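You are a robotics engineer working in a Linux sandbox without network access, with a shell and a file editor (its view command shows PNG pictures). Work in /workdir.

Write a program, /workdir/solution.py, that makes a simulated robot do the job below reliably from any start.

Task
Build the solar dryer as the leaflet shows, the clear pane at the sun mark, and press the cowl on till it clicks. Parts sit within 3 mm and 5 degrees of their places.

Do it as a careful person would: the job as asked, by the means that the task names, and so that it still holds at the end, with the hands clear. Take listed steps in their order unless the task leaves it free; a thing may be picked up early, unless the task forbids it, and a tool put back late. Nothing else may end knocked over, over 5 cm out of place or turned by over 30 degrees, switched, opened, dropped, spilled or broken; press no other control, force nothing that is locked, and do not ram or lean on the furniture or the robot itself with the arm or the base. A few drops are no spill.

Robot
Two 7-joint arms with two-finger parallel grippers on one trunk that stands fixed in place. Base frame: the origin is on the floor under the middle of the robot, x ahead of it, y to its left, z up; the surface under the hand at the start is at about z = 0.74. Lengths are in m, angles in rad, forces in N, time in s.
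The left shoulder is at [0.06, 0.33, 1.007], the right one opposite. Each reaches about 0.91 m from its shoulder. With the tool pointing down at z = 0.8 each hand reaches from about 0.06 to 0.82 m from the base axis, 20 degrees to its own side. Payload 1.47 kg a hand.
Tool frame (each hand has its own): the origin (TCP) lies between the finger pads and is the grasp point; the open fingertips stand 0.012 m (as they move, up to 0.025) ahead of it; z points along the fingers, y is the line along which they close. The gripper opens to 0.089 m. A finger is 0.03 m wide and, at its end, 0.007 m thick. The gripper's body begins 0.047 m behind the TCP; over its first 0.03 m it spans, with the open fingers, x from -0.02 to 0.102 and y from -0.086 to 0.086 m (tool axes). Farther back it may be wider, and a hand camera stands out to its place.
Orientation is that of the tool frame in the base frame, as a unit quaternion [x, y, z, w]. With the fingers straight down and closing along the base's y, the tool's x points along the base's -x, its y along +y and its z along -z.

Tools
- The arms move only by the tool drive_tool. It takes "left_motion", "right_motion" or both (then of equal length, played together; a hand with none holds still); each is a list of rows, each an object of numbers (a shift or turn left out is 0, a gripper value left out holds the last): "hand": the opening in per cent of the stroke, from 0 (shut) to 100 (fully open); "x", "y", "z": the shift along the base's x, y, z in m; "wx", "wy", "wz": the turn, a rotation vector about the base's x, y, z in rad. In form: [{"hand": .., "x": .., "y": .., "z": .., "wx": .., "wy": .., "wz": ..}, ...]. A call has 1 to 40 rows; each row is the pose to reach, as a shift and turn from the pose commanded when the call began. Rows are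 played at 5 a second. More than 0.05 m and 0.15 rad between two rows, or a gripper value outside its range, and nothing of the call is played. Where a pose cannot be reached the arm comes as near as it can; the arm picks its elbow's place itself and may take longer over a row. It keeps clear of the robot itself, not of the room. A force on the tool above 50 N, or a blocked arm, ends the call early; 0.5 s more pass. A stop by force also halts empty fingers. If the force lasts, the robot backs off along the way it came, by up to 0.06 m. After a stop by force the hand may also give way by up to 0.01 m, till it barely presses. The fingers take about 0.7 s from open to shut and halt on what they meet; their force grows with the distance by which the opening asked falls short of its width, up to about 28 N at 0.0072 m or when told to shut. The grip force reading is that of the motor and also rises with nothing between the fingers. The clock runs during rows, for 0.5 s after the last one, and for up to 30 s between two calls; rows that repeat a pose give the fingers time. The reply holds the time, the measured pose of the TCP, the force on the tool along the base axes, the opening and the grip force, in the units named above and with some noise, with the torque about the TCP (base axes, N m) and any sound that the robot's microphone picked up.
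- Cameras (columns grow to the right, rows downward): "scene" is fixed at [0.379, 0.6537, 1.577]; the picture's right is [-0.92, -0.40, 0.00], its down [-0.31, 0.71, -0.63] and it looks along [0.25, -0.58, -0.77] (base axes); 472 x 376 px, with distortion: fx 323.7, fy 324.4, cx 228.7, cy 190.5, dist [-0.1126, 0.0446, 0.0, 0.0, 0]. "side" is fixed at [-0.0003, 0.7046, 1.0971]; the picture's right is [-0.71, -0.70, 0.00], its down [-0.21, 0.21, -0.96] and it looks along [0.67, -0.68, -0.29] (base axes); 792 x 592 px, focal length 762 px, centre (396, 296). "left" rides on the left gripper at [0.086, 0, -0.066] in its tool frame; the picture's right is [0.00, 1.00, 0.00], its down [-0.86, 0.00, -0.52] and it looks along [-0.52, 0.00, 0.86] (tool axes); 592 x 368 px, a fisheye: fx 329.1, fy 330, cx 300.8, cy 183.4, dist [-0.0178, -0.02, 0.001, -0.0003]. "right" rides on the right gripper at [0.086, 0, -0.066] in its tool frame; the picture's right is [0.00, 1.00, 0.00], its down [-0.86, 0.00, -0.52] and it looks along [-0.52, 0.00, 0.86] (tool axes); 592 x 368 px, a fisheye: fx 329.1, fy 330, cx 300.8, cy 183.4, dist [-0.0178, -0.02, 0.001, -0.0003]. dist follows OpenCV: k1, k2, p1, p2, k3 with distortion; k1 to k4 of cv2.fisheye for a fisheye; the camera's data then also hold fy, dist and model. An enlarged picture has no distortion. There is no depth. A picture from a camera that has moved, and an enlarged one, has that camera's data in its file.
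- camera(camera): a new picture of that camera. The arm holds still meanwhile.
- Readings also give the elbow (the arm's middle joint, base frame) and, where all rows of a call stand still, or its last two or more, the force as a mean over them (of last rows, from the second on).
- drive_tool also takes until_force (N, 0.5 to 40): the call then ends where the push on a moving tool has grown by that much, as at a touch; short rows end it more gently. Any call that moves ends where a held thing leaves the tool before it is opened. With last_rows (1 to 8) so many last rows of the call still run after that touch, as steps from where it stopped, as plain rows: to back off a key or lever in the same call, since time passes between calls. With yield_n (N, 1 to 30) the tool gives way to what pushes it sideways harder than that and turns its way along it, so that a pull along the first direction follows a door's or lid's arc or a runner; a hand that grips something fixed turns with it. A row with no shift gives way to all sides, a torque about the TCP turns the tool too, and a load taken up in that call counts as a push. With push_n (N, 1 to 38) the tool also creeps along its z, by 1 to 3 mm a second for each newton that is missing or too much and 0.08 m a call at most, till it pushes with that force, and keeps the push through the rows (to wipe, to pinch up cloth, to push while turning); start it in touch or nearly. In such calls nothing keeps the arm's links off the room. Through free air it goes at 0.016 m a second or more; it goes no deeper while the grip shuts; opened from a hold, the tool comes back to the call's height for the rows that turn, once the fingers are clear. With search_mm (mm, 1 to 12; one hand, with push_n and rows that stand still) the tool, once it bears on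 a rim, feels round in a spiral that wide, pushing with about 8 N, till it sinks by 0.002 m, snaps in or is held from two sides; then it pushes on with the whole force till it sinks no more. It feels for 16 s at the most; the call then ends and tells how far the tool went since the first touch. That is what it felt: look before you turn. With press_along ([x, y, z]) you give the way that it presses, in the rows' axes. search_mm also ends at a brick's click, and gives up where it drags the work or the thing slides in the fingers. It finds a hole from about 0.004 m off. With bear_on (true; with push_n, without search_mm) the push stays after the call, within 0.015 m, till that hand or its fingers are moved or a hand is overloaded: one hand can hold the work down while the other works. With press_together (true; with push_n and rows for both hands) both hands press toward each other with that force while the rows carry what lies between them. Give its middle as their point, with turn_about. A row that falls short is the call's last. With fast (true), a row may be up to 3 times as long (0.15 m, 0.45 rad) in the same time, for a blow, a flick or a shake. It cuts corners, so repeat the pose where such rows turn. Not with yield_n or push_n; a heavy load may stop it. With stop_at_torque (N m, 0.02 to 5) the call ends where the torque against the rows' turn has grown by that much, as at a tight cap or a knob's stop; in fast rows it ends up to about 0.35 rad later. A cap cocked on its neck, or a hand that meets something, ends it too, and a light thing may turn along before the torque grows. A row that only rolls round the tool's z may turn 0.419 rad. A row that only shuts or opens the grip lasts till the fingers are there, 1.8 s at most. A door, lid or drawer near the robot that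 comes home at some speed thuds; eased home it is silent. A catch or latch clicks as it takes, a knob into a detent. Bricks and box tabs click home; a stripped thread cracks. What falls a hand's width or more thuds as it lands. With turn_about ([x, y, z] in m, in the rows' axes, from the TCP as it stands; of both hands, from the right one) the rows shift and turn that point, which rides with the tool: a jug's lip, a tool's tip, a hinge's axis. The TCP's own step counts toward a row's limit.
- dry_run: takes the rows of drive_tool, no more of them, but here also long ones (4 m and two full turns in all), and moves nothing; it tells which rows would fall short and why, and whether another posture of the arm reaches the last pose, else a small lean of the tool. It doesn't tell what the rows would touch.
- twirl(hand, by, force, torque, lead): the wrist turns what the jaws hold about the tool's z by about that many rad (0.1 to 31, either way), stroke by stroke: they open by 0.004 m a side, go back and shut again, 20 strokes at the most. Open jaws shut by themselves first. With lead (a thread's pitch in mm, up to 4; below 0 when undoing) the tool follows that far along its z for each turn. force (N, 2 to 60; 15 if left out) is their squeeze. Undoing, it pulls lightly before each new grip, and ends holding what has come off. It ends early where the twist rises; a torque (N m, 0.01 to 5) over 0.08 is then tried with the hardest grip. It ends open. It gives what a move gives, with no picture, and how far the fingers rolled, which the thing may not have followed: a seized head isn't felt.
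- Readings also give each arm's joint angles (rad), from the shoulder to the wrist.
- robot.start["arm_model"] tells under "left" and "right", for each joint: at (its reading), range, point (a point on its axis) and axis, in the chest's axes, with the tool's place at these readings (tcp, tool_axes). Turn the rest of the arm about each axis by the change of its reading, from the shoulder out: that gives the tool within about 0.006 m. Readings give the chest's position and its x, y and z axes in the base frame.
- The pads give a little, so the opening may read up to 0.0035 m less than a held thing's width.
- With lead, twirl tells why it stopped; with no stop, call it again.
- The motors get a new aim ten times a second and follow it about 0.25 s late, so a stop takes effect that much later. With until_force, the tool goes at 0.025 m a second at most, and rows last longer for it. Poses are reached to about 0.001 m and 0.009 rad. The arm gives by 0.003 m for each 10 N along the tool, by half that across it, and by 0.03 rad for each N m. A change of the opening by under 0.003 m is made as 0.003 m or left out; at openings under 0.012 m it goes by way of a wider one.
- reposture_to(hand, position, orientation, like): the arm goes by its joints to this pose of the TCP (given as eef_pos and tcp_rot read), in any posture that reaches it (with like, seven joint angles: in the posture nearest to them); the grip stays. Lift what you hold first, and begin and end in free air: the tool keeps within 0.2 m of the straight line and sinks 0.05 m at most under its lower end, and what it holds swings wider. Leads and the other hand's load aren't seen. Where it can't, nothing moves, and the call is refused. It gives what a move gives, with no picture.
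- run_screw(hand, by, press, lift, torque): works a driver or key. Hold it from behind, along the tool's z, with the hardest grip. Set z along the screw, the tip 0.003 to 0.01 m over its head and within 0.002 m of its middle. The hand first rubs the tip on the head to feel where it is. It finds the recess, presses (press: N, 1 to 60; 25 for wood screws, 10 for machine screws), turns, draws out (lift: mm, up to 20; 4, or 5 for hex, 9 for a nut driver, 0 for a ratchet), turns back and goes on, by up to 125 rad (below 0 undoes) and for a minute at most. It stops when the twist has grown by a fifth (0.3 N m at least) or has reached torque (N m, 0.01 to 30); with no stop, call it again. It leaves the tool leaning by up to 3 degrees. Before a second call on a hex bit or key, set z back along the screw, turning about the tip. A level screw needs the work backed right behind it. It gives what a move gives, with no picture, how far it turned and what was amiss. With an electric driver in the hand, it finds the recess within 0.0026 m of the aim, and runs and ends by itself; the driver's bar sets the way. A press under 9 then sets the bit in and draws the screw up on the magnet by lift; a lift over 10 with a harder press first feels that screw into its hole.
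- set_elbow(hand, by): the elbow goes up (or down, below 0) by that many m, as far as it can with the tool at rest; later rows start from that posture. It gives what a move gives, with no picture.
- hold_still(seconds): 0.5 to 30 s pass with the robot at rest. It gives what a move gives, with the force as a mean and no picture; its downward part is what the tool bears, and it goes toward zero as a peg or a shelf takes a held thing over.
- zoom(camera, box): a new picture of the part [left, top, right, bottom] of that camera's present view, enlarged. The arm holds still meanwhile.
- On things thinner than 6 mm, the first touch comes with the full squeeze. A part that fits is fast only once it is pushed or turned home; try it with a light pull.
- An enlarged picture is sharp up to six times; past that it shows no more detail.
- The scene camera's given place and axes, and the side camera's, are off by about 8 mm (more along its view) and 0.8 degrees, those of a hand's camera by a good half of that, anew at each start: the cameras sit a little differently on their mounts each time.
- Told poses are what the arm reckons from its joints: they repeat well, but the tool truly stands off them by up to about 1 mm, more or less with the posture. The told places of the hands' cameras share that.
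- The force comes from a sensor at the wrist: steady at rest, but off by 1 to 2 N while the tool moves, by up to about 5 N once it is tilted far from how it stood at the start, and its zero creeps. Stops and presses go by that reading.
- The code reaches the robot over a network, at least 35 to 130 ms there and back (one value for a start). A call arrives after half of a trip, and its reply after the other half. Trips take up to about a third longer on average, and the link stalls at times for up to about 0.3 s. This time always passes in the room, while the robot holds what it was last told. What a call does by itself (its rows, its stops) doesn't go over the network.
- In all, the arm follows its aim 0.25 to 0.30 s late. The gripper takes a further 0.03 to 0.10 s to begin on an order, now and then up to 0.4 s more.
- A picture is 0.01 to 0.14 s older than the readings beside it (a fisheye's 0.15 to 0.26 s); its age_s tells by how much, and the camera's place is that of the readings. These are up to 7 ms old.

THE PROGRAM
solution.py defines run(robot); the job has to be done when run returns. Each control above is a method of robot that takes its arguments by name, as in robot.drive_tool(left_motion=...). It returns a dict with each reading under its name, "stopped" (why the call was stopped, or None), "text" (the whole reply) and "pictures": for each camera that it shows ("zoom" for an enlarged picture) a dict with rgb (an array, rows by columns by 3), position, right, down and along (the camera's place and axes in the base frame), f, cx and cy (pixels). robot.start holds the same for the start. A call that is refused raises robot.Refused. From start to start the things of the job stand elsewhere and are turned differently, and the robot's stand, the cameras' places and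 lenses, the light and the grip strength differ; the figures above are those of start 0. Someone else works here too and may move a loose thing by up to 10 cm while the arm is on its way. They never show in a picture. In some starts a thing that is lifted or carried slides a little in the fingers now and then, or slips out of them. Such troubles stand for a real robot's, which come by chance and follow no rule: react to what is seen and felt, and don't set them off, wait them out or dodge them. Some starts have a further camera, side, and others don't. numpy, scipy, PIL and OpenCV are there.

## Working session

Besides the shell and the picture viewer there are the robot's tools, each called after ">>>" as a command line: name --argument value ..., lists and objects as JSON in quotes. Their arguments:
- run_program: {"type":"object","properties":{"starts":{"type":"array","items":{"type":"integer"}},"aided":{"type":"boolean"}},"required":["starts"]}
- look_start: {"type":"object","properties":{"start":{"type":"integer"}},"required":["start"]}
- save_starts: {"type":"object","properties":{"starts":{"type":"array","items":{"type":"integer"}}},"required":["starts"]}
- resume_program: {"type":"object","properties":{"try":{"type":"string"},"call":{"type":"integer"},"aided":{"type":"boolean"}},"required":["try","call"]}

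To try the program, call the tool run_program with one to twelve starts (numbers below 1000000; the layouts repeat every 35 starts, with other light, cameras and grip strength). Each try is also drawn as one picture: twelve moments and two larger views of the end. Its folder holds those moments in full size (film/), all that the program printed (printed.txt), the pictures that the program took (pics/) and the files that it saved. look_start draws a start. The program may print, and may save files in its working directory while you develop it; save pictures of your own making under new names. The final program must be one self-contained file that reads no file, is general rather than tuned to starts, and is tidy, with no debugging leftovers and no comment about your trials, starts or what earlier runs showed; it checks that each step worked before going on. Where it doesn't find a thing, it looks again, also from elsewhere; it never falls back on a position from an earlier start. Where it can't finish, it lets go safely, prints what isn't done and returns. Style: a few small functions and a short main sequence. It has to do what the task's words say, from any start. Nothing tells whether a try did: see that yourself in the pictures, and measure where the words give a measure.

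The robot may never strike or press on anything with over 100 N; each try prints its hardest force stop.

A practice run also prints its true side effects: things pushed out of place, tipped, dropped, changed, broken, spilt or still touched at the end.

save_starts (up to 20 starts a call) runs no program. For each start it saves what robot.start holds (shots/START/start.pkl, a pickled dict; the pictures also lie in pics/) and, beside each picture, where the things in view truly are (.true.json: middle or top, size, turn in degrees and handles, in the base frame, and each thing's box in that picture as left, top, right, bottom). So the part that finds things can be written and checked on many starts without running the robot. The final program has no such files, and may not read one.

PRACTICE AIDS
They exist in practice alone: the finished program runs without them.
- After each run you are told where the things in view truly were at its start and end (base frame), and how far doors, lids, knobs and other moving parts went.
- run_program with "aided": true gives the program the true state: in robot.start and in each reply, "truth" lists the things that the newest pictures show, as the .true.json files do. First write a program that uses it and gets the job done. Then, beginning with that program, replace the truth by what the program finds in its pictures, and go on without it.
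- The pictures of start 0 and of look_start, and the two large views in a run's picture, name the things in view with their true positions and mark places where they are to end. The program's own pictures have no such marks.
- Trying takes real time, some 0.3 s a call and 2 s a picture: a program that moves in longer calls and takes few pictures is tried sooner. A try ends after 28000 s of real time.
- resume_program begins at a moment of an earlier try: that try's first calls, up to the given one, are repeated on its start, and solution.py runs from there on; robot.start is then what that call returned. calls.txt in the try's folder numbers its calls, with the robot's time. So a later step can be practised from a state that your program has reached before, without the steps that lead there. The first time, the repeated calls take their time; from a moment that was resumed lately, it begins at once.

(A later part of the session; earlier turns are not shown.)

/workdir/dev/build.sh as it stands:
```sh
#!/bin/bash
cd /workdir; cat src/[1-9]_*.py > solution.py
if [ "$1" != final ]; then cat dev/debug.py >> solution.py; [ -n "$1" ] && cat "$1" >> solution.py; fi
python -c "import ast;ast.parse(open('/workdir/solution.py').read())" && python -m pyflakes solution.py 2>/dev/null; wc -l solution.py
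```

```bash
cd /workdir; cat dev/debug.py dev/l.sh dev/c.py dev/p.py dev/v.py dev/off.py dev/ed.py
```

```text
# ================================================================ development only
import pickle as _pk, re as _re, traceback as _tb
np.set_printoptions(precision=2, suppress=True, linewidth=200)
_S = SimpleNamespace(n=0, t=0.0, truth=None, bench=None, hook=None, rec=None)
def show(T): return ' '.join(f'{v:.1f}' for v in np.r_[T[:3, 3] * 1000, np.degrees(Rotation.from_matrix(T[:3, :3]).as_euler('xyz'))])
_LOG = []
import builtins as _bi
def log(*a): _LOG.append(' '.join(str(x) for x in (f'[{_S.n} {_S.t:.0f}s]', *a)))
def print(*a): log('!!', *a); _bi.print(f'[{_S.n}]', *a, flush=True)
class Recorder:
    def __init__(s, robot):
        s.robot, s.start, s.Refused = robot, robot.start, robot.Refused
        s.items = []; s.dump(('start', {}, robot.start))
    def dump(s, item):
        name, kw, r = item
        if isinstance(r, dict) and name != 'start' and r.get('pictures'):
            r = dict(r, pictures={k: {a: b for a, b in p.items() if a != 'rgb'} for k, p in r['pictures'].items()})
        s.items.append((name, kw, r))
    def __getattr__(s, name):
        def call(**kw):
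            _S.n += 1
            try: r = getattr(s.robot, name)(**kw)
            except s.Refused as e:
                s.dump((name, kw, str(e))); log('REFUSED', name, str(e)[:150]); raise
            s.dump((name, kw, r)); _S.t = r.get('t', _S.t); _S.truth = r.get('truth')
            if r.get('stopped'): 'changed by as much' in r['stopped'] or log('  stopped:', str(r['stopped'])[:150])
            for l in r['text'].split('\n'):
                if not _re.match(r'(t|left_|right_|chest|left joints|right joints|stopped in row)', l) and name not in ('camera', 'zoom'): log('  TEXT', l[:170])
            for k in r:
                if 'sound' in k and r[k]: log('  SOUND', r[k])
            return r
        return call
def _wrap(name, before=None, after=None):
    f = globals()[name]
    def g(*a, **k):
        c = before(*a, **k) if before else None
        r = f(*a, **k)
        if after: after(r, c, *a, **k)
        return r
    globals()[name] = g
def _fit_after(r, c, views, thing, scene, spread, about=None, riders=False):
    A = c if about is None else about
    _S.fits[-1].update(score=r, result=thing.pose)
    if spread != ROUGHLY and _S.n > 42 and not _S.quiet: log(f'    fit#{len(_S.fits) - 1}', thing.shape.name, '+' * riders, ''.join(v.arm.side[0] for v in views), f'{r:.2f} d=', show(inv(A) @ thing.pose @ inv(c) @ A))
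_S.fits = []; _S.quiet = False; _S.pics = 0
_pic = Arm.picture
def _picture(self, *a, **k):
    v = _pic(self, *a, **k); _S.pics += 1; v.n = _S.pics; return v
Arm.picture = _picture
def _fit_before(views, thing, scene, spread, about=None, riders=False):
    ts = list(scene) + [thing] * (thing not in scene)
    _S.fits.append(dict(n=_S.n, views=[dict(n=v.n, side=v.arm.side, eye=v.eye, lens={k: x for k, x in v.lens.items() if k != 'rgb'}, hands=[(h.pose, h.shape.points[:, 1].max(), getattr(h, 'w', 0.089)) for h in v.hands]) for v in views],
        scene=[(t.shape.name, t.pose, ts.index(t.carrier) if t.carrier in ts else None) for t in ts], thing=ts.index(thing), spread=spread, about=about, riders=riders))
    return thing.pose.copy()
_hand = Arm.hand
def _hand2(self, T=None, width=None):
    h = _hand(self, T, width); h.w = round(float(np.clip(self.width if width is None else width, 0, STROKE)), 3); return h
Arm.hand = _hand2
_wrap('fit', _fit_before, _fit_after)
_wrap('spot', lambda b, at, t, *a, **k: t.pose.copy(), lambda r, c, b, at, t, *a, **k: log('  spot', t.shape.name, f'{r:.2f}', show(t.pose), f'moved {distance(c, t.pose) * 1000:.0f}'))
def _lk(r, c, thing, poses, score):
    _S.quiet = False
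    if len(_S.fits) > c[0]: log(f'    fit#{c[0]}.. best', thing.shape.name, f'{r:.2f} d=', show(inv(c[1]) @ thing.pose))
def _lk0(thing, poses, score): _S.quiet = True; return len(_S.fits), thing.pose.copy()
_wrap('likeliest', _lk0, _lk)
_wrap('calibrate', None, lambda r, c, b, arm: log('calibrate', arm.side, r, show(arm.eye_error), '| base', show(b.base.pose)))
def _plan(r, c, b, things, seat, *a):
    if not r: return log('  plan', seat and seat.name, None)
    p = r.thing.pose @ r.grip.pose; q = seat.stations(r.turn)[-1] @ r.grip.pose if seat else p
    log('  plan', seat and seat.name, r.arm.side, f'cost {r.cost:.2f} pick', (p[:3, 3] * 1000).round(), f'hd {yaw_of(p):.0f} tilt {180 - lean_of(p):.0f} put', (q[:3, 3] * 1000).round(), f'hd {yaw_of(q):.0f}')
_wrap('choose', None, _plan)
_wrap('choose_site', None, lambda r, c, b: log('site', show(r[0].pose), [t.shape.name for t in r[2]]))
_wrap('mount', lambda b, seat, *a: log('MOUNT', seat.name))
_wrap('close_on', None, lambda r, c, b, p: log('  took, width', p.arm.width))
_wrap('draw_out', None, lambda r, c, arm, t, u: log(f'  drawn load {arm.load - u:.2f}'))
_wrap('lookouts', None, lambda r, c, *a: log('  lookout', len(r), r and show(r[0])))
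def _in(r, c, p, goal, *a): log('  IN', p.seat.name, r, 'rel goal', show(inv(goal) @ p.thing.pose), 'F', p.arm.reading('contact_force'), 'calls', _S.n - c)
_wrap('lower_in', lambda *a: _S.n, _in); _wrap('slide_in', lambda *a: _S.n, _in)
_wrap('is_seated', None, lambda r, c, b, p: log('  SEATED', p.seat.name, r, show(inv(p.seat.pose @ p.turn) @ p.thing.pose)))
_wrap('press_cowl', None, lambda r, c, b, p: log('  PRESS', r))
_wrap('carrying_way', None, lambda r, c, b, arm, t, goal: log(f'  way z {r[0][2, 3]:.3f} {r[-1][2, 3]:.3f} n {len(r)}'))
def _truth(t):
    c = [x for x in _S.truth or [] if t.shape.name.split()[-1] in x['name']]
    m = t.corners.mean(0)
    return min(([(np.array(x['centre']) * 1000).round(), 'tilt', x['tilt'], 'yaw', x['yaw']] for x in c), key=lambda x: np.linalg.norm(x[0] - m * 1000), default='?')
_wrap('hunt', None, lambda r, c, b, v, t: log('  hunt', t.shape.name, [v_.n for v_ in v], *[f'{s:.2f} {(apply(T, t.shape.middle) * 1000).round()}' for s, T in r[:4]]))
_wrap('find_loose', None, lambda r, c, b, v, t: log('  FOUND', t.shape.name, r, (t.corners.mean(0) * 1000).round(), f'lean {lean_of(t.pose):.0f} yaw {yaw_of(t.pose):.0f} truth', *_truth(t)))
_wrap('choose_meeting', None, lambda r, c, b, t, s: log('  meet', r.arm.side, 'seat', bool(r.seat), f'cost {r.cost:.2f}', show(r.place), 'grip', show(r.grip.pose)))
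_wrap('hand_over', None, lambda r, c, b, t, s: log('  HANDED to', t.carrier.side, t.carrier.width))
_S.ground = None
def _stock(r, c, b, v): _S.ground = (b.table, b.heights)
_wrap('take_stock', None, _stock)
_run = run
def run(robot):
    rec = Recorder(robot)
    try: _run(rec)
    except Exception: print('EXC', _tb.format_exc()[-400:])
    with open('rec.pkl', 'wb') as f: _pk.dump(dict(calls=rec.items, fits=_S.fits, ground=_S.ground), f)
    log('END')
    with open('log.txt', 'w') as f: f.write('\n'.join(_LOG) + '\n')
#!/bin/bash
# usage: l.sh run [from-call] [to-call] : compact log
d=$(ls -d /workdir/runs/*$1 | tail -1)
awk -v a=${2:-0} -v b=${3:-99999} '{n=substr($1,2)+0; if ($1 !~ /^\[/ || (n>=a && n<=b)) print}' $d/log.txt | cut -c1-150 | sed 's/  */ /g; s/-0\.0\b/0/g; s/ 0\.0\b/ 0/g'
# usage: c.py run from to : calls with readings
import pickle,glob,sys,numpy as np
np.set_printoptions(precision=1,suppress=True,linewidth=200)
d=pickle.load(open(sorted(glob.glob(f'/workdir/runs/*{sys.argv[1]}'))[-1]+'/rec.pkl','rb'))['calls']
for i in range(int(sys.argv[2]),min(len(d),int(sys.argv[3])+1)):
    n,k,r=d[i]
    if isinstance(r,str) or 't' not in r: print(i,n,k.get('camera',''),r if isinstance(r,str) else ''); continue
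    s=k.get('hand') or ('left' if 'left_motion' in k else 'right'); rows=k.get(s+'_motion')
    c=''
    if rows: e=rows[-1]; c=f"{len(rows)}r d={np.array([e.get(a,0) for a in 'xyz'])*1000} w={np.degrees([e.get(a,0) for a in('wx','wy','wz')])} "+(f"h={e['hand']:.0f} " if 'hand' in e else '')+' '.join(f'{a}={b}' for a,b in k.items() if 'motion' not in a)
    print(i,f"{r['t']:.0f}s",n[:5],s[0],c,'->',np.array(r[s+'_eef_pos'])*1000,'F',np.array(r[s+'_contact_force']),'T',(np.array(r[s+'_torque'])*100).round(),f"w {r[s+'_width']*1000:.1f}",'STOP' if r['stopped'] else '', r['text'] if len(sys.argv)>4 else '')
# usage: p.py run cols scale call...   : raw pictures by call number
exec(open('/workdir/dev/off.py').read())
r=sys.argv[1]; calls=[int(l.split()[0]) for l in open(rundir(r)+'/calls.txt') if l.split()[3] in('camera','zoom')]
P=picfiles(r); s=float(sys.argv[3]); ims=[]
for c in sys.argv[4:]:
    im=cv2.imread(P[calls.index(int(c))])[...,::-1]; ims.append(cv2.resize(im,None,fx=s,fy=s,interpolation=cv2.INTER_AREA))
tile(ims,int(sys.argv[2]))
# usage: v.py cols scale run:fit[a|b] ...
exec(open('/workdir/dev/off.py').read())
ims=[]
for a in sys.argv[3:]:
    r,k=a.split(':'); ims+=fitpics(r,int(k.rstrip('ab')),float(sys.argv[2]),'b' not in k,'a' in k)
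tile(ims,int(sys.argv[1]))
import pickle,glob,sys,types
src=''.join(open(f).read()+'\n' for f in sorted(glob.glob('/workdir/src/[1-9]_*.py')))
exec(compile(src,'sol','exec'),globals())
np.set_printoptions(precision=2,suppress=True,linewidth=200)
class FakeRobot:
    def __init__(s,start): s.start=start
def loadrun(f):
    d=pickle.load(open(f,'rb')); r=FakeRobot(d['start'])
    d['arms']={h:Arm(r,h) for h in('left','right')}
    d['S']=[View(p,d['arms'][h]) for h,p in d['survey']]
    d['C']=[View(p,d['arms'][h]) for h,p in d['cal']]
    return d
RUNS=sorted(glob.glob('/workdir/runs/*/data.pkl'))
def tile(ims,cols,out='/workdir/dev/m.png'):
    ims=[np.clip(i,0,255).astype(np.uint8) for i in ims]; ims=[np.dstack([i]*3) if i.ndim==2 else i[...,::-1] for i in ims]
    H=max(i.shape[0] for i in ims);W=max(i.shape[1] for i in ims)
    ims=[np.pad(i,((0,H-i.shape[0]),(0,W-i.shape[1]),(0,0))) for i in ims]
    while len(ims)%cols: ims.append(ims[0]*0)
    cv2.imwrite(out,np.vstack([np.hstack(ims[i:i+cols]) for i in range(0,len(ims),cols)]))
def overlay(view, things, scene=(), scale=1):
    im=np.clip(view.image*(110/view.image.mean())**.7,0,255).astype(np.uint8)
    if scale!=1: im=cv2.resize(im,None,fx=scale,fy=scale,interpolation=cv2.INTER_CUBIC)
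    eye=view.eye[:3,3]
    for t in things:
        P=apply(t.pose,t.shape.edges_from(apply(inv(t.pose),eye))[:,:3]); seen=np.ones(len(P),bool)
        for o in {*scene,t,*view.hands}: seen&=~o.hides(P,eye,-0.0003 if o is t else 0.001)
        for u in (view.project(P[seen])+.5)*scale-.5:
            if abs(u).max()<5000: cv2.circle(im,tuple(int(x) for x in np.round(u*16)),12,(0,255,255),-1,cv2.LINE_AA,4)
    return im
def truths(d,name): return [t for t in d['truth'] if name in t['name']]
def tpose(t): return flat(*t['centre'][:2],t['foot_top_z'][0],t['yaw'])
def calib(arm, views, base):
    marks, start = BASE.corners, base.pose
    seen=[]
    for v in views:
        base.pose=start
        s1=fit([v],base,[base],(20,20,12,.5,.5,4))
        s2=fit([v],base,[base],(3,3,3,2,2,1))
        seen.append((v,v.project(base.corners),s2))
    def res(x):
        T=start@flat(x[6],x[7],0,x[8])
        return np.concatenate([(v.project(apply(T,marks),v.told@pose(x[:3],x[3:6]))-uv).ravel() for v,uv,s in seen]+[x[:6]/0.01])
    r=least_squares(res,np.zeros(9),loss='soft_l1',x_scale='jac'); x=r.x
    arm.eye_error=pose(x[:3],x[3:6]); base.pose=start@flat(x[6],x[7],0,x[8])
def show(T): return np.r_[T[:3,3]*1000,np.degrees(Rotation.from_matrix(T[:3,:3]).as_euler('xyz'))].round(2)
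def parfit(views, make, params, T0, others=(), reaches=(14,10,6,4,3,3), free=(3,3,3,1,1,1)):
    """make(**params)->Shape ; per-view pose + shared params"""
    names=list(params); x=np.r_[[params[k] for k in names],np.zeros(6*len(views))].astype(float); K=len(names)
    x0=x[:K].copy(); sig=np.tile(np.r_[np.array(free[:3])*MM,np.radians(free[3:])],len(views))
    T0=T0 if isinstance(T0,list) else [T0]*len(views)
    def Tv(x,i): y=x[K+6*i:K+6*i+6]; return T0[i]@pose(y[:3],y[3:])
    cache={}
    def sh(x):
        k=tuple(x[:K])
        if k not in cache: cache[k]=make(**dict(zip(names,x[:K])))
        return cache[k]
    def pts(x,i):
        T=Tv(x,i); e=sh(x).edges_from(apply(inv(T0[i]),views[i].eye[:3,3])); return apply(T,e[:,:3]),e[:,3:]@T[:3,:3].T
    for reach in reaches:
        M=[]
        for i,v in enumerate(views):
            P,D=pts(x,i); t=Thing(sh(x),Tv(x,i)); eye=v.eye[:3,3]; uv=v.project(P)
            seen=v.inside(uv)&~t.hides(P,eye,-.0003)
            for o in [*others,*v.hands]: seen&=~o.hides(P,eye,.001)
            al=v.project(P+1e-5*D)-uv; al/=np.linalg.norm(al,axis=1,keepdims=True); ac=al[:,::-1]*[-1,1]
            steps=np.arange(-2*reach-2,2*reach+3)[None,:,None]/2
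            strip=np.mean([v.sample((uv+k*al)[:,None]+steps*ac[:,None]) for k in range(-3,4)],0)
            c=np.linalg.norm(strip[:,4:]-strip[:,:-4],axis=2); off=(np.arange(1,c.shape[1]-1)-c.shape[1]//2)/2
            pk=np.where((c[:,1:-1]>=c[:,:-2])&(c[:,1:-1]>c[:,2:]),np.minimum(c[:,1:-1],40),0)
            b=np.argmax(pk/(1+(off/(reach/2))**2),1); r=np.arange(len(b))
            a_,b_,c_=c[r,b],c[r,b+1],c[r,b+2]; o=off[b]+np.clip((a_-c_)/(a_-2*b_+c_-1e-9),-1,1)/4
            M.append((uv+ac*o[:,None],ac,seen&(pk[r,b]>7)))
        def f(x): return np.concatenate([((v.project(pts(x,i)[0])-q)*n).sum(1)[ok] for i,(v,(q,n,ok)) in enumerate(zip(views,M))]+[x[K:]/sig,(x[:K]-x0)/8])
        r=least_squares(f,x,loss='cauchy',f_scale=max(.4,reach/6),x_scale='jac',max_nfev=15,diff_step=None); x=r.x
    print({k:round(float(v),2) for k,v in zip(names,x)},'med',np.median(abs(r.fun)).round(2),'inl',(abs(r.fun)<1).mean().round(2))
    for i in range(len(views)): print('   ',show(inv(T0[i])@Tv(x,i)))
    return [overlay(v,[Thing(sh(x),Tv(x,i))],others) for i,v in enumerate(views)]
def fixed_line(a,b,pitch=5):
    a,b=np.array(a,float),np.array(b,float); L=np.linalg.norm(b-a); n=10
    return np.hstack([a+(b-a)*((np.arange(n)[:,None]+.75)/(n+.5)),np.tile((b-a)/L,(n,1))])
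import json
def loadpic(png,arm):
    j=json.load(open(png[:-4]+'.json')); j['rgb']=cv2.imread(png)[...,::-1].copy(); return View(j,arm)
def shot(s):
    st=pickle.load(open(f'/workdir/shots/{s}/start.pkl','rb')); r=FakeRobot(st); TT={}
    for c in ['scene','side','left','right']:
        try:
            for x in json.load(open(f'/workdir/shots/{s}/pics/000_{c}.true.json'))['things']: TT[x['name'],tuple(x['centre'])]=x
        except FileNotFoundError: pass
    return {'truth':list(TT.values()),'arms':{h:Arm(r,h) for h in('left','right')},'start':st}
import os
if os.path.exists('/workdir/dev/m.png'): os.remove('/workdir/dev/m.png')
def truth_scene(d):
    S=[]
    for shape,n in((BASE,'dryer base'),(STONE,'heat stone'),(SIEVE,'drying sieve'),(ROOF,'dryer roof'),(PIPE,'chimney pipe'),(COWL,'chimney cowl'),(THERMOMETER,'stem thermo')):
        S+=[Thing(shape,tpose(t)) for t in truths(d,n)]
    P=sorted(truths(d,'post'),key=lambda t:t['centre'][0]); c=np.mean([t['centre'] for t in P],0)
    st=Thing(STAND,flat(c[0],c[1],TABLE,P[2]['yaw'])); S+=[st]+[Thing(s,l,st) for s,l in STAND_SLOTS]
    pn=truths(d,'clear')[0]; rk=Thing(RACK,flat(*pn['centre'][:2],TABLE,pn['yaw'])@flat(0,.026)); S+=[rk]+[Thing(s,l,rk) for s,l in RACK_SLOTS]
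    return S
def vtcp(v): return v.told@inv(v.arm.mount)
SH={v.name:v for v in list(globals().values()) if isinstance(v,Shape)}
def rundir(r):
    return r if '/' in str(r) else sorted(glob.glob(f'/workdir/runs/*{r}'))[-1]
import functools as _ft
@_ft.cache
def rec(r): return pickle.load(open(rundir(r)+'/rec.pkl','rb'))
def picfiles(r): return sorted([f for f in glob.glob(rundir(r)+'/pics/*.png') if '/000_' not in f],key=lambda f:int(f.split('/')[-1].split('_')[0]))
def getfit(r,k,after=False):
    f=rec(r)['fits'][k]; views=[]
    for v in f['views']:
        rgb=cv2.imread(picfiles(r)[v['n']-1])[...,::-1]
        V=View(dict(v['lens'],rgb=rgb),SimpleNamespace(eye_error=np.eye(4),side=v['side'])); V.told=v['eye']; V.n=v['n']
        V.hands=[Thing(hand_shape(w),T) for T,_,w in v['hands']]; views.append(V)
    ts=[Thing(SH[n],T.copy()) for n,T,c in f['scene']]
    for t,(n,T,c) in zip(ts,f['scene']):
        if c is not None: t.attach(ts[c])
    th=ts[f['thing']]
    if after: th.pose=f['result']
    return SimpleNamespace(views=views,thing=th,scene=ts,spread=f['spread'],about=f['about'],riders=f['riders'],score=f['score'],result=f['result'],n=f['n'])
def fitpics(r,k,scale=1,after=True,all=False):
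    f=getfit(r,k,after); T=f.scene if all else [t for t in f.scene if t is f.thing or f.riders and t.rides_on(f.thing)]
    return [overlay(v,T,f.scene,scale) for v in f.views]
def getbench(r,k):
    f=getfit(r,k); b=Bench(FakeRobot(rec(r)['calls'][0][2])); b.things=f.scene; b.atlas=Atlas([]); g=rec(r).get('ground')
    if g is None: g=Atlas(f.views).ground(f.scene)
    b.table,b.heights=g
    return b,f
def crop(view,thing,scene,half=70,scale=2,over=True):
    im=overlay(view,[thing] if over else [],scene,scale); c=view.project(thing.middle[None])[0]*scale
    return cv2.getRectSubPix(im,(2*half*scale,2*half*scale),tuple(float(x) for x in c))
def bestview(views,thing):
    return min(views,key=lambda v:np.linalg.norm(v.project(thing.middle[None])[0]-[296,150]))
def edit(f,*pairs):
    f='/workdir/src/'+f if '/' not in f else f
    s=open(f).read()
    for a,b in zip(pairs[::2],pairs[1::2]):
        assert s.count(a)==1,(f,s.count(a),a)
        s=s.replace(a,b)
    open(f,'w').write(s)
def between(f,a,b,new):
    f='/workdir/src/'+f if '/' not in f else f
    s=open(f).read(); assert s.count(a)==1,(a,s.count(a)); i=s.index(a); j=s.index(b,i+1) if b else len(s)
    open(f,'w').write(s[:i]+new+s[j:])
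```

```bash
cd /workdir; dev/build.sh
```

```text
2009 solution.py
```

>>> run_program --starts '[6,11,2,3]' --aided true

```text
start 6: the program ran to its end; ended at 1145 s after 636 calls; force stops 0; side effects: none; picture: runs/019_start6/film.png
truly, at the start (base frame, m): dryer base middle [0.696, -0.042, 0.753], turned -91.0 degrees; heat stone middle [0.76, 0.474, 0.751], turned -13.0 degrees; grooved post middle [0.599, 0.356, 0.829], turned -91.0 degrees; grooved post middle [0.654, 0.356, 0.829], turned 89.0 degrees; grooved post middle [0.709, 0.355, 0.829], turned -1.0 degrees; grooved post middle [0.764, 0.355, 0.829], turned -91.0 degrees; runner wall middle [0.701, 0.279, 0.813], turned 174.0 degrees; runner wall middle [0.684, 0.109, 0.813], turned -6.0 degrees; black panel middle [0.695, 0.216, 0.814], turned -6.0 degrees; clear pane middle [0.69, 0.169, 0.814], turned -6.0 degrees; drying sieve middle [0.509, 0.128, 0.749], turned -83.0 degrees; drying sieve middle [0.511, -0.156, 0.749], turned 179.0 degrees; dryer roof middle [0.711, -0.304, 0.753], turned 86.0 degrees; chimney pipe middle [0.718, -0.482, 0.775], turned 113.0 degrees; stem thermometer middle [0.475, -0.338, 0.76], turned 23.0 degrees; chimney cowl middle [0.633, -0.477, 0.76], turned -53.0 degrees
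truly, at the end (base frame, m): dryer base middle [0.52, -0.044, 0.753], turned -90.0 degrees; heat stone middle [0.519, -0.044, 0.773], turned -90.0 degrees; grooved post middle [0.585, 0.04, 0.831], turned 179.0 degrees; grooved post middle [0.584, -0.13, 0.831], turned 89.0 degrees; grooved post middle [0.454, -0.129, 0.831], turned 0.0 degrees; grooved post middle [0.455, 0.041, 0.831], turned -90.0 degrees; runner wall middle [0.52, -0.119, 0.83], turned 180.0 degrees; runner wall middle [0.521, 0.031, 0.83], turned -1.0 degrees; black panel middle [0.585, -0.045, 0.83], turned -90.0 degrees; clear pane middle [0.454, -0.044, 0.83], turned -90.0 degrees; drying sieve middle [0.52, -0.044, 0.815], turned -90.0 degrees; drying sieve middle [0.52, -0.045, 0.859], turned 90.0 degrees; dryer roof middle [0.711, -0.304, 0.753], turned 86.0 degrees; chimney pipe middle [0.718, -0.482, 0.775], turned 113.0 degrees; stem thermometer middle [0.475, -0.338, 0.76], turned 23.0 degrees; chimney cowl middle [0.633, -0.477, 0.76], turned -53.0 degrees
[155] Trying again: the post slipped out.
[502] Trying again: the clear pane does not sit right.
[545] Trying again: the roof slipped out.
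[575] Trying again: the roof was not found.
[599] Trying again: the roof was not found.
[629] Trying again: the roof is out of reach.
[632] Trying again: the roof is out of reach.
[635] Stopped: the roof is out of reach. Not done: roof, pipe, cowl, thermometer.

start 11: the program ran to its end; ended at 1030 s after 572 calls; force stops 0; side effects: none; picture: runs/019_start11/film.png
truly, at the start (base frame, m): dryer base middle [0.629, -0.104, 0.753], turned -97.0 degrees; heat stone middle [0.431, 0.411, 0.751], turned 122.0 degrees; grooved post middle [0.514, 0.314, 0.829], turned -89.0 degrees; grooved post middle [0.569, 0.314, 0.829], turned 91.0 degrees; grooved post middle [0.624, 0.315, 0.829], turned 1.0 degrees; grooved post middle [0.679, 0.315, 0.829], turned -89.0 degrees; runner wall middle [0.621, 0.233, 0.813], turned 173.0 degrees; runner wall middle [0.599, 0.063, 0.813], turned -7.0 degrees; black panel middle [0.613, 0.17, 0.814], turned -7.0 degrees; clear pane middle [0.607, 0.122, 0.814], turned -7.0 degrees; drying sieve middle [0.424, 0.002, 0.749], turned 166.0 degrees; drying sieve middle [0.415, -0.179, 0.749], turned -72.0 degrees; dryer roof middle [0.638, -0.386, 0.753], turned -92.0 degrees; chimney pipe middle [0.745, -0.567, 0.775], turned 166.0 degrees; stem thermometer middle [0.536, -0.423, 0.765], turned 111.0 degrees; chimney cowl middle [0.459, -0.556, 0.76], turned -25.0 degrees
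truly, at the end (base frame, m): dryer base middle [0.506, -0.09, 0.753], turned -90.0 degrees; heat stone middle [0.506, -0.09, 0.773], turned 90.0 degrees; grooved post middle [0.441, -0.005, 0.831], turned -91.0 degrees; grooved post middle [0.571, -0.005, 0.831], turned 180.0 degrees; grooved post middle [0.441, -0.175, 0.831], turned 0.0 degrees; grooved post middle [0.571, -0.175, 0.831], turned 90.0 degrees; runner wall middle [0.506, -0.165, 0.83], turned 180.0 degrees; runner wall middle [0.506, -0.015, 0.83], turned 0.0 degrees; black panel middle [0.571, -0.09, 0.83], turned -90.0 degrees; clear pane middle [0.44, -0.09, 0.83], turned -90.0 degrees; drying sieve middle [0.507, -0.09, 0.815], turned -90.0 degrees; drying sieve middle [0.506, -0.091, 0.859], turned 90.0 degrees; dryer roof middle [0.506, -0.089, 0.915], turned -90.0 degrees; chimney pipe middle [0.506, -0.089, 0.944], turned 175.0 degrees; stem thermometer middle [0.54, -0.425, 0.76], turned 108.0 degrees; chimney cowl middle [0.506, -0.089, 0.989], turned -16.0 degrees
[554] Trying again: the thermometer is out of reach.
[559] Trying again: the thermometer is out of reach.
[562] Trying again: the thermometer is out of reach.
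[565] Trying again: the thermometer is out of reach.
[568] Trying again: the thermometer is out of reach.
[571] Stopped: the thermometer is out of reach. Not done: thermometer.

start 2: the program ran to its end; ended at 657 s after 365 calls; force stops 0; side effects: none; picture: runs/019_start2/film.png
truly, at the start (base frame, m): dryer base middle [0.629, -0.103, 0.753], turned -82.0 degrees; heat stone middle [0.751, 0.387, 0.751], turned -95.0 degrees; grooved post middle [0.502, 0.3, 0.829], turned -90.0 degrees; grooved post middle [0.558, 0.3, 0.829], turned 90.0 degrees; grooved post middle [0.612, 0.3, 0.829], turned 0.0 degrees; grooved post middle [0.667, 0.3, 0.829], turned -90.0 degrees; runner wall middle [0.632, 0.23, 0.813], turned -168.0 degrees; runner wall middle [0.669, 0.063, 0.813], turned 12.0 degrees; black panel middle [0.646, 0.168, 0.814], turned 12.0 degrees; clear pane middle [0.656, 0.121, 0.814], turned 12.0 degrees; drying sieve middle [0.445, 0.147, 0.749], turned -75.0 degrees; drying sieve middle [0.414, -0.309, 0.749], turned -76.0 degrees; dryer roof middle [0.61, -0.356, 0.753], turned -87.0 degrees; chimney pipe middle [0.455, -0.537, 0.775], turned 65.0 degrees; stem thermometer middle [0.879, -0.461, 0.761], turned 160.0 degrees; chimney cowl middle [0.328, -0.509, 0.76], turned 40.0 degrees
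truly, at the end (base frame, m): dryer base middle [0.505, -0.091, 0.753], turned -100.0 degrees; heat stone middle [0.506, -0.092, 0.773], turned -100.0 degrees; grooved post middle [0.583, -0.018, 0.831], turned 171.0 degrees; grooved post middle [0.455, 0.004, 0.831], turned -100.0 degrees; grooved post middle [0.426, -0.164, 0.831], turned -10.0 degrees; grooved post middle [0.555, -0.186, 0.831], turned 80.0 degrees; runner wall middle [0.492, -0.165, 0.83], turned 170.0 degrees; runner wall middle [0.518, -0.018, 0.83], turned -10.0 degrees; black panel middle [0.57, -0.103, 0.83], turned -100.0 degrees; clear pane middle [0.656, 0.122, 0.814], turned 12.0 degrees; drying sieve middle [0.445, 0.146, 0.749], turned -76.0 degrees; drying sieve middle [0.414, -0.309, 0.749], turned -76.0 degrees; dryer roof middle [0.61, -0.356, 0.753], turned -87.0 degrees; chimney pipe middle [0.455, -0.537, 0.775], turned 65.0 degrees; stem thermometer middle [0.879, -0.461, 0.761], turned 160.0 degrees; chimney cowl middle [0.328, -0.509, 0.76], turned 40.0 degrees
[322] Trying again: the sieve slipped out.
[352] Trying again: the sieve is out of reach.
[355] Trying again: the sieve is out of reach.
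[358] Trying again: the sieve is out of reach.
[361] Trying again: the sieve is out of reach.
[364] Stopped: the sieve is out of reach. Not done: lower sieve, upper sieve, clear pane, roof, pipe, cowl, thermometer.

start 3: the program ran to its end; ended at 1065 s after 583 calls; force stops 0; side effects: none; picture: runs/019_start3/film.png
truly, at the start (base frame, m): dryer base middle [0.565, 0.015, 0.753], turned 2.0 degrees; heat stone middle [0.446, 0.465, 0.751], turned -83.0 degrees; grooved post middle [0.621, 0.392, 0.829], turned -83.0 degrees; grooved post middle [0.675, 0.398, 0.829], turned 97.0 degrees; grooved post middle [0.73, 0.405, 0.829], turned 7.0 degrees; grooved post middle [0.785, 0.411, 0.829], turned -83.0 degrees; runner wall middle [0.672, 0.316, 0.813], turned -175.0 degrees; runner wall middle [0.688, 0.146, 0.813], turned 5.0 degrees; black panel middle [0.678, 0.254, 0.814], turned 5.0 degrees; clear pane middle [0.682, 0.206, 0.814], turned 5.0 degrees; drying sieve middle [0.491, 0.219, 0.749], turned -70.0 degrees; drying sieve middle [0.455, -0.186, 0.749], turned 84.0 degrees; dryer roof middle [0.644, -0.226, 0.753], turned -97.0 degrees; chimney pipe middle [0.816, -0.499, 0.775], turned 62.0 degrees; stem thermometer middle [0.578, -0.389, 0.761], turned 179.0 degrees; chimney cowl middle [0.656, -0.438, 0.76], turned -3.0 degrees
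truly, at the end (base frame, m): dryer base middle [0.475, 0.029, 0.753], turned -90.0 degrees; heat stone middle [0.474, 0.03, 0.773], turned -90.0 degrees; grooved post middle [0.539, 0.115, 0.831], turned -180.0 degrees; grooved post middle [0.41, -0.056, 0.831], turned 0.0 degrees; grooved post middle [0.54, -0.055, 0.831], turned 90.0 degrees; grooved post middle [0.41, 0.114, 0.831], turned -90.0 degrees; runner wall middle [0.475, -0.045, 0.83], turned -180.0 degrees; runner wall middle [0.475, 0.104, 0.83], turned 1.0 degrees; black panel middle [0.539, 0.031, 0.83], turned -90.0 degrees; clear pane middle [0.41, 0.029, 0.83], turned -90.0 degrees; drying sieve middle [0.476, 0.03, 0.815], turned -89.0 degrees; drying sieve middle [0.475, 0.029, 0.859], turned 90.0 degrees; dryer roof middle [0.475, 0.03, 0.915], turned -89.0 degrees; chimney pipe middle [0.476, 0.03, 0.944], turned 72.0 degrees; stem thermometer middle [0.446, -0.03, 0.901], turned -89.0 degrees; chimney cowl middle [0.476, 0.03, 0.989], turned -13.0 degrees
[581] The solar dryer is built.
```

```bash
cd /workdir; dev/l.sh 019_start6 140 200; echo ...; dev/l.sh 019_start6 490 640
```

```text
[140 242s] fit#93 stand + l 0.72 d= -9.0 -0.1 0 0 0 0.1
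[140 242s] fit#94 post l 0.71 d= -0.1 -0.1 0 0 0 0.1
[140 242s] plan post None
[140 242s] plan post left cost 0.30 pick [649. 356. 892.] hd -1 tilt 18 put [ 585. -124. 894.] hd -90
[142 246s] spot stand 0.67 682.4 355.6 740.0 0 0 -0.7 moved 0
[143 246s] fit#97 stand + l 0.74 d= 0.4 0.2 0 0 0 0
[143 246s] fit#98 post l 0.78 d= 0.2 -0.3 0 -0.1 -0.1 -0.1
[143 246s] plan post left cost 0.04 pick [651. 356. 890.] hd -1 tilt 10 put [ 581. -130. 892.] hd -0
[146 249s] fit#99 stand + l 0.78 d= 0.3 0 0 0 0 0
[146 249s] fit#100 post l 0.73 d= -0.1 0.1 0 0.1 0.1 -0.3
[148 255s] took, width 0.024
[150 259s] drawn load 0.90
[150 259s] way z 1.091 1.023 n 21
[155 270s] stopped: stopped in row 4 (left hand): the held thing left the tool; the commanded pose is now the measured one
[155 270s] !! Trying again: the post slipped out.
[164 283s] fit#101 base + r 0.69 d= 0.1 -0.4 0 0 0 0.2
[164 283s] fit#102 base + r 0.69 d= 0 0 0 0 0 0
[179 306s] hunt post [45, 46, 47, 48, 49, 50] 0.62 [ 586. -135. 828.] 0.60 [ 583. -131. 865.] 0.56 [ 593. -147. 806.] 0.55 [ 582. -125. 891.]
[179 306s] fit#103 post lllrrr 0.36 d= -2.0 5.1 -2.8 5.2 -0.3 -1.4
[179 306s] fit#104 post lllrrr 0.18 d= 2.3 0.7 0.3 0.2 7.6 2.4
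[179 306s] fit#105 post lllrrr 0.28 d= -9.1 7.2 3.8 -1.7 -2.1 -0.4
[179 306s] fit#106 post lllrrr 0.18 d= 4.1 2.5 -2.2 0.3 6.8 1.7
[179 306s] fit#107 post lllrrr 0.23 d= -4.0 -5.8 6.3 -2.3 -1.8 3.0
[185 320s] fit#108.. best post 0.60 d= -0.8 -3.1 -1.6 -1.2 0.4 0.4
[185 320s] fit#118.. best post 0.74 d= -0.1 0.1 0.5 0.1 -0.1 90.1
[185 320s] FOUND post True [ 584. -131. 830.] lean 1 yaw 90 truth [ 584. -129. 831.] tilt 0 yaw 90.0
[185 320s] MOUNT post
[185 320s] plan post right cost 0.05 pick [ 584. -138. 894.] hd 90 tilt 25 put [ 584. -138. 894.] hd 90
[187 324s] fit#126 post + r 0.74 d= -0.4 -0.5 0 0 0 0
[187 324s] fit#127 post + r 0.74 d= 0 0 0 0 0 0
[187 324s] plan post right cost 0.00 pick [ 585. -136. 893.] hd 90 tilt 17 put [ 584. -135. 894.] hd 90
[190 327s] fit#128 post + r 0.65 d= -0.2 0.2 0 0 0 -0.4
[190 327s] fit#129 post + r 0.65 d= 0 0 0 0 0 -0.1
[192 332s] took, width 0.024
[193 334s] way z 0.952 0.952 n 2
[196 338s] lookout 20 394.0 -29.4 1014.6 -180.0 29.0 160.0
[200 342s] fit#130 base + rl 0.56 d= -0.6 -1.1 0 0 0 -0.2
[200 342s] fit#131 base + r 0.78 d= 0.8 1.2 0.2 -0.1 0 0.2
[200 342s] fit#132 base + l 0.87 d= -0.8 -1.0 -0.7 0 0 -0.2
[200 342s] fit#133.. best post 0.74 d= 3.1 -1.4 1.0 -0.3 -0.9 -0.1
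...
[490 862s] fit#302 base + lr 0.41 d= -0.7 0.3 0 0 0 0
[490 862s] fit#303 base + l 0.81 d= -0.1 0.3 -1.1 -0.1 -0.2 -0.1
[490 862s] fit#304 base + r 0.54 d= 0.6 -0.1 -0.4 0.2 0.2 0.1
[490 862s] fit#305 post lr 0.47 d= -0.1 -0.1 0 0 0 0
[490 862s] fit#306 post lr 0.64 d= -0.1 0.1 0 0 -0.1 -0.1
[490 862s] fit#307.. best clear pane 0.53 d= 3.4 0.7 0.4 0.1 -0.3 -0.1
[496 878s] IN clear pane True rel goal 2.4 -0.3 1.4 0.2 -0.2 -0.1 F [ 0.5 -1.5 0.3] calls 6
[501 882s] fit#311 base + lr 0.43 d= 0.5 -0.4 0 0 0 -0.1
[501 882s] fit#312 base + l 0.62 d= -0.3 -0.1 -0.6 -0.1 -0.1 0
[501 882s] fit#313 base + r 0.39 d= 0.5 -0.2 0.6 0.4 -0.1 0
[501 882s] fit#314 clear pane lr 0.69 d= 0.1 0.2 -2.3 0 -0.1 0.1
[501 882s] SEATED clear pane False 2.4 -0.3 -0.8 0.2 -0.3 -0.1
[502 889s] !! Trying again: the clear pane does not sit right.
[506 895s] fit#315 base + r 0.41 d= 0.4 -0.4 0 0 0 0.1
[506 895s] fit#316 base + r 0.41 d= 0 0 0 0 0 0
[506 895s] MOUNT clear pane
[506 895s] plan clear pane right cost 0.89 pick [454. -50. 899.] hd 90 tilt 10 put [455. -48. 900.] hd 90
[508 900s] fit#317 base + r 0.42 d= -0.8 0.3 0 0 0 0
[508 900s] fit#318 clear pane r 0.63 d= 0 -0.1 0 -0.1 0 0
[508 900s] plan clear pane right cost 0.74 pick [455. -49. 899.] hd 90 tilt 10 put [455. -48. 900.] hd 90
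[511 904s] fit#319 base + r 0.50 d= -0.1 0 0 0 0 0
[511 904s] fit#320 clear pane r 0.66 d= 0 -0.2 0 -0.1 0 -0.1
[513 910s] took, width 0.0041
[514 917s] way z 1.084 1.084 n 2
[517 921s] lookout 11 298.3 24.0 1039.7 180.0 -67.0 -20.0
[521 927s] fit#321 base + rl 0.58 d= 0 -0.5 0 0 0 -0.2
[521 927s] fit#322 base + r 0.51 d= 0.4 0 -0.2 -0.1 0 0
[521 927s] fit#323 base + l 0.68 d= -0.5 0.2 -0.5 0 0 0
[521 927s] fit#324 post rl 0.76 d= 0.2 0 0 0 -0.1 0
[521 927s] fit#325 post rl 0.67 d= -0.1 0.2 0 0 -0.1 0
[521 927s] fit#326.. best clear pane 0.58 d= -3.4 -0.4 1.1 -0.3 0.3 0.1
[528 944s] IN clear pane True rel goal -0.5 0.2 0.4 -0.2 0 0.1 F [ 0.5 -0.2 0.4] calls 7
[533 948s] fit#330 base + rl 0.47 d= -0.4 0.1 0 0 0 -0.1
[533 948s] fit#331 base + r 0.48 d= 0.2 0 -0.6 -0.2 0.1 0.1
[533 948s] fit#332 base + l 0.55 d= -0.4 0 0 0.2 -0.1 -0.1
[533 948s] fit#333 clear pane rl 0.62 d= 0.1 -0.3 -0.2 0.2 -0.2 0
[533 948s] SEATED clear pane True -0.6 -0.4 0.1 -0.1 -0.1 -0.1
[534 954s] MOUNT roof
[534 954s] plan roof right cost 0.36 pick [ 711. -300. 776.] hd -79 tilt 18 put [521. -50. 937.] hd 105
[537 960s] spot roof 0.24 710.8 -305.1 740.0 0 0 85.5 moved 1
[538 960s] fit#336 roof + r 0.47 d= 0.1 0.3 0 0 0 0.3
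[538 960s] fit#337 roof + r 0.47 d= 0 0 0 0 0 0
[538 960s] plan roof right cost 0.21 pick [ 710. -300. 776.] hd -79 tilt 18 put [521. -50. 937.] hd 105
[541 965s] fit#338 roof + r 0.34 d= 1.0 0.4 0 0 0 0
[541 965s] fit#339 roof + r 0.34 d= 0 0 0 0 0 0
[543 970s] took, width 0.0444
[544 972s] way z 1.001 1.001 n 28
[545 975s] stopped: stopped in row 4 (right hand): the held thing left the tool; the commanded pose is now the measured one
[545 975s] !! Trying again: the roof slipped out.
[554 988s] fit#340 base + r 0.45 d= 0.1 -0.4 0 0 0 0.1
[554 988s] fit#341 base + r 0.45 d= 0 0 0 0 0 0
[569 1011s] hunt roof [136, 137, 138, 139, 140, 141] 0.82 [ 710. -267. 765.] 0.78 [ 671. -298. 763.] 0.77 [ 708. -243. 779.] 0.77 [ 756. -300. 7
[569 1011s] fit#342 roof lllrrr 0.36 d= 0.9 -3.6 -4.5 -1.8 -1.0 0.4
[569 1011s] fit#343 roof lllrrr 0.12 d= 6.6 6.8 -4.5 -6.0 9.9 5.6
[569 1011s] fit#344 roof lllrrr 0.19 d= 5.4 -3.6 5.3 3.1 -9.5 -4.5
[569 1011s] fit#345 roof lllrrr 0.11 d= 5.4 2.0 5.3 2.6 -6.8 -3.8
[569 1011s] fit#346 roof lllrrr 0.24 d= -5.6 2.9 3.1 1.1 1.0 -0.2
[575 1025s] fit#347.. best roof 0.29 d= 0.7 -6.2 6.8 -6.1 9.0 3.1
[575 1025s] fit#352.. best roof 0.30 d= -0.5 0 0.8 0.5 0.1 0
[575 1025s] FOUND roof False [-0. 0. 13.] lean 0 yaw 0 truth [ 711. -304. 753.] tilt 0 yaw 86.0
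[575 1025s] !! Trying again: the roof was not found.
[578 1032s] fit#356 base + r 0.42 d= -0.3 -0.1 0 0 0 0
[578 1032s] fit#357 base + r 0.43 d= 0 0 0 0 0 0
[593 1056s] hunt roof [146, 147, 148, 149, 150, 151] 0.77 [ 705. -260. 765.] 0.75 [ 665. -296. 749.] 0.75 [ 674. -280. 765.] 0.75 [ 666. -310. 7
[593 1056s] fit#358 roof lllrrr 0.33 d= 4.9 -7.4 -3.5 2.3 -6.6 -2.3
[593 1056s] fit#359 roof lllrrr 0.13 d= 0.8 -3.2 1.0 -1.7 -0.5 -0.2
[593 1056s] fit#360 roof lllrrr 0.28 d= 5.0 0.3 2.1 -3.1 -6.6 -5.0
[593 1056s] fit#361 roof lllrrr 0.18 d= 8.4 -5.7 3.9 -2.3 -1.8 -7.0
[593 1056s] fit#362 roof lllrrr 0.14 d= -1.1 -1.9 -2.4 -1.5 -6.5 0.4
[599 1070s] fit#363.. best roof 0.33 d= 2.0 -7.7 6.5 -6.3 6.1 3.2
[599 1070s] fit#368.. best roof 0.33 d= -0.4 0 1.0 0.6 0.1 0
[599 1070s] FOUND roof False [-0. 0. 13.] lean 0 yaw 0 truth [ 711. -304. 753.] tilt 0 yaw 86.0
[599 1070s] !! Trying again: the roof was not found.
[602 1078s] fit#372 base + r 0.44 d= 0.3 0.1 0 0 0 0
[602 1078s] fit#373 base + r 0.44 d= 0 0 0 0 0 0
[617 1101s] hunt roof [156, 157, 158, 159, 160, 161] 0.80 [ 708. -264. 768.] 0.77 [ 671. -297. 763.] 0.76 [ 764. -303. 745.] 0.76 [ 745. -320. 8
[617 1101s] fit#374 roof lllrrr 0.35 d= 1.3 -5.0 -5.4 -4.5 -2.0 -2.0
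[617 1101s] fit#375 roof lllrrr 0.22 d= -2.0 5.2 -8.4 -1.7 8.2 10.1
[617 1101s] fit#376 roof lllrrr 0.15 d= 6.4 0 2.4 -3.1 -2.0 2.2
[617 1101s] fit#377 roof lllrrr 0.19 d= 10.8 -2.6 5.1 8.0 1.5 0.3
[617 1101s] fit#378 roof lllrrr 0.22 d= 5.9 1.1 -4.0 -3.8 4.5 -0.8
[623 1115s] fit#379.. best roof 0.31 d= -0.3 -8.0 7.3 -6.5 6.7 2.9
[623 1115s] fit#381.. best roof 0.31 d= 0.2 0 0.5 0.2 0.2 0.1
[629 1127s] fit#385.. best roof 0.17 d= -3.5 0.1 -3.5 -1.5 -0.7 0.4
[629 1127s] fit#386.. best roof 0.38 d= -1.2 0 5.8 -179.9 -0.1 0
[629 1127s] FOUND roof True [ 708. -351. 734.] lean 180 yaw 86 truth [ 711. -304. 753.] tilt 0 yaw 86.0
[629 1127s] MOUNT roof
[629 1127s] plan roof None
[629 1127s] plan None None
[629 1127s] !! Trying again: the roof is out of reach.
[632 1134s] fit#390 base + r 0.43 d= 0 -0.1 0 0 0 0
[632 1134s] fit#391 base + r 0.43 d= 0 0 0 0 0 0
[632 1134s] MOUNT roof
[632 1134s] plan roof None
[632 1134s] plan None None
[632 1134s] !! Trying again: the roof is out of reach.
[635 1141s] fit#392 base + r 0.44 d= -0.1 0.1 0 0 0 0
[635 1141s] fit#393 base + r 0.44 d= 0 0 0 0 0 0
[635 1141s] MOUNT roof
[635 1141s] plan roof None
[635 1141s] plan None None
[635 1141s] !! Stopped: the roof is out of reach. Not done: roof, pipe, cowl, thermometer.
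[636 1145s] END
```

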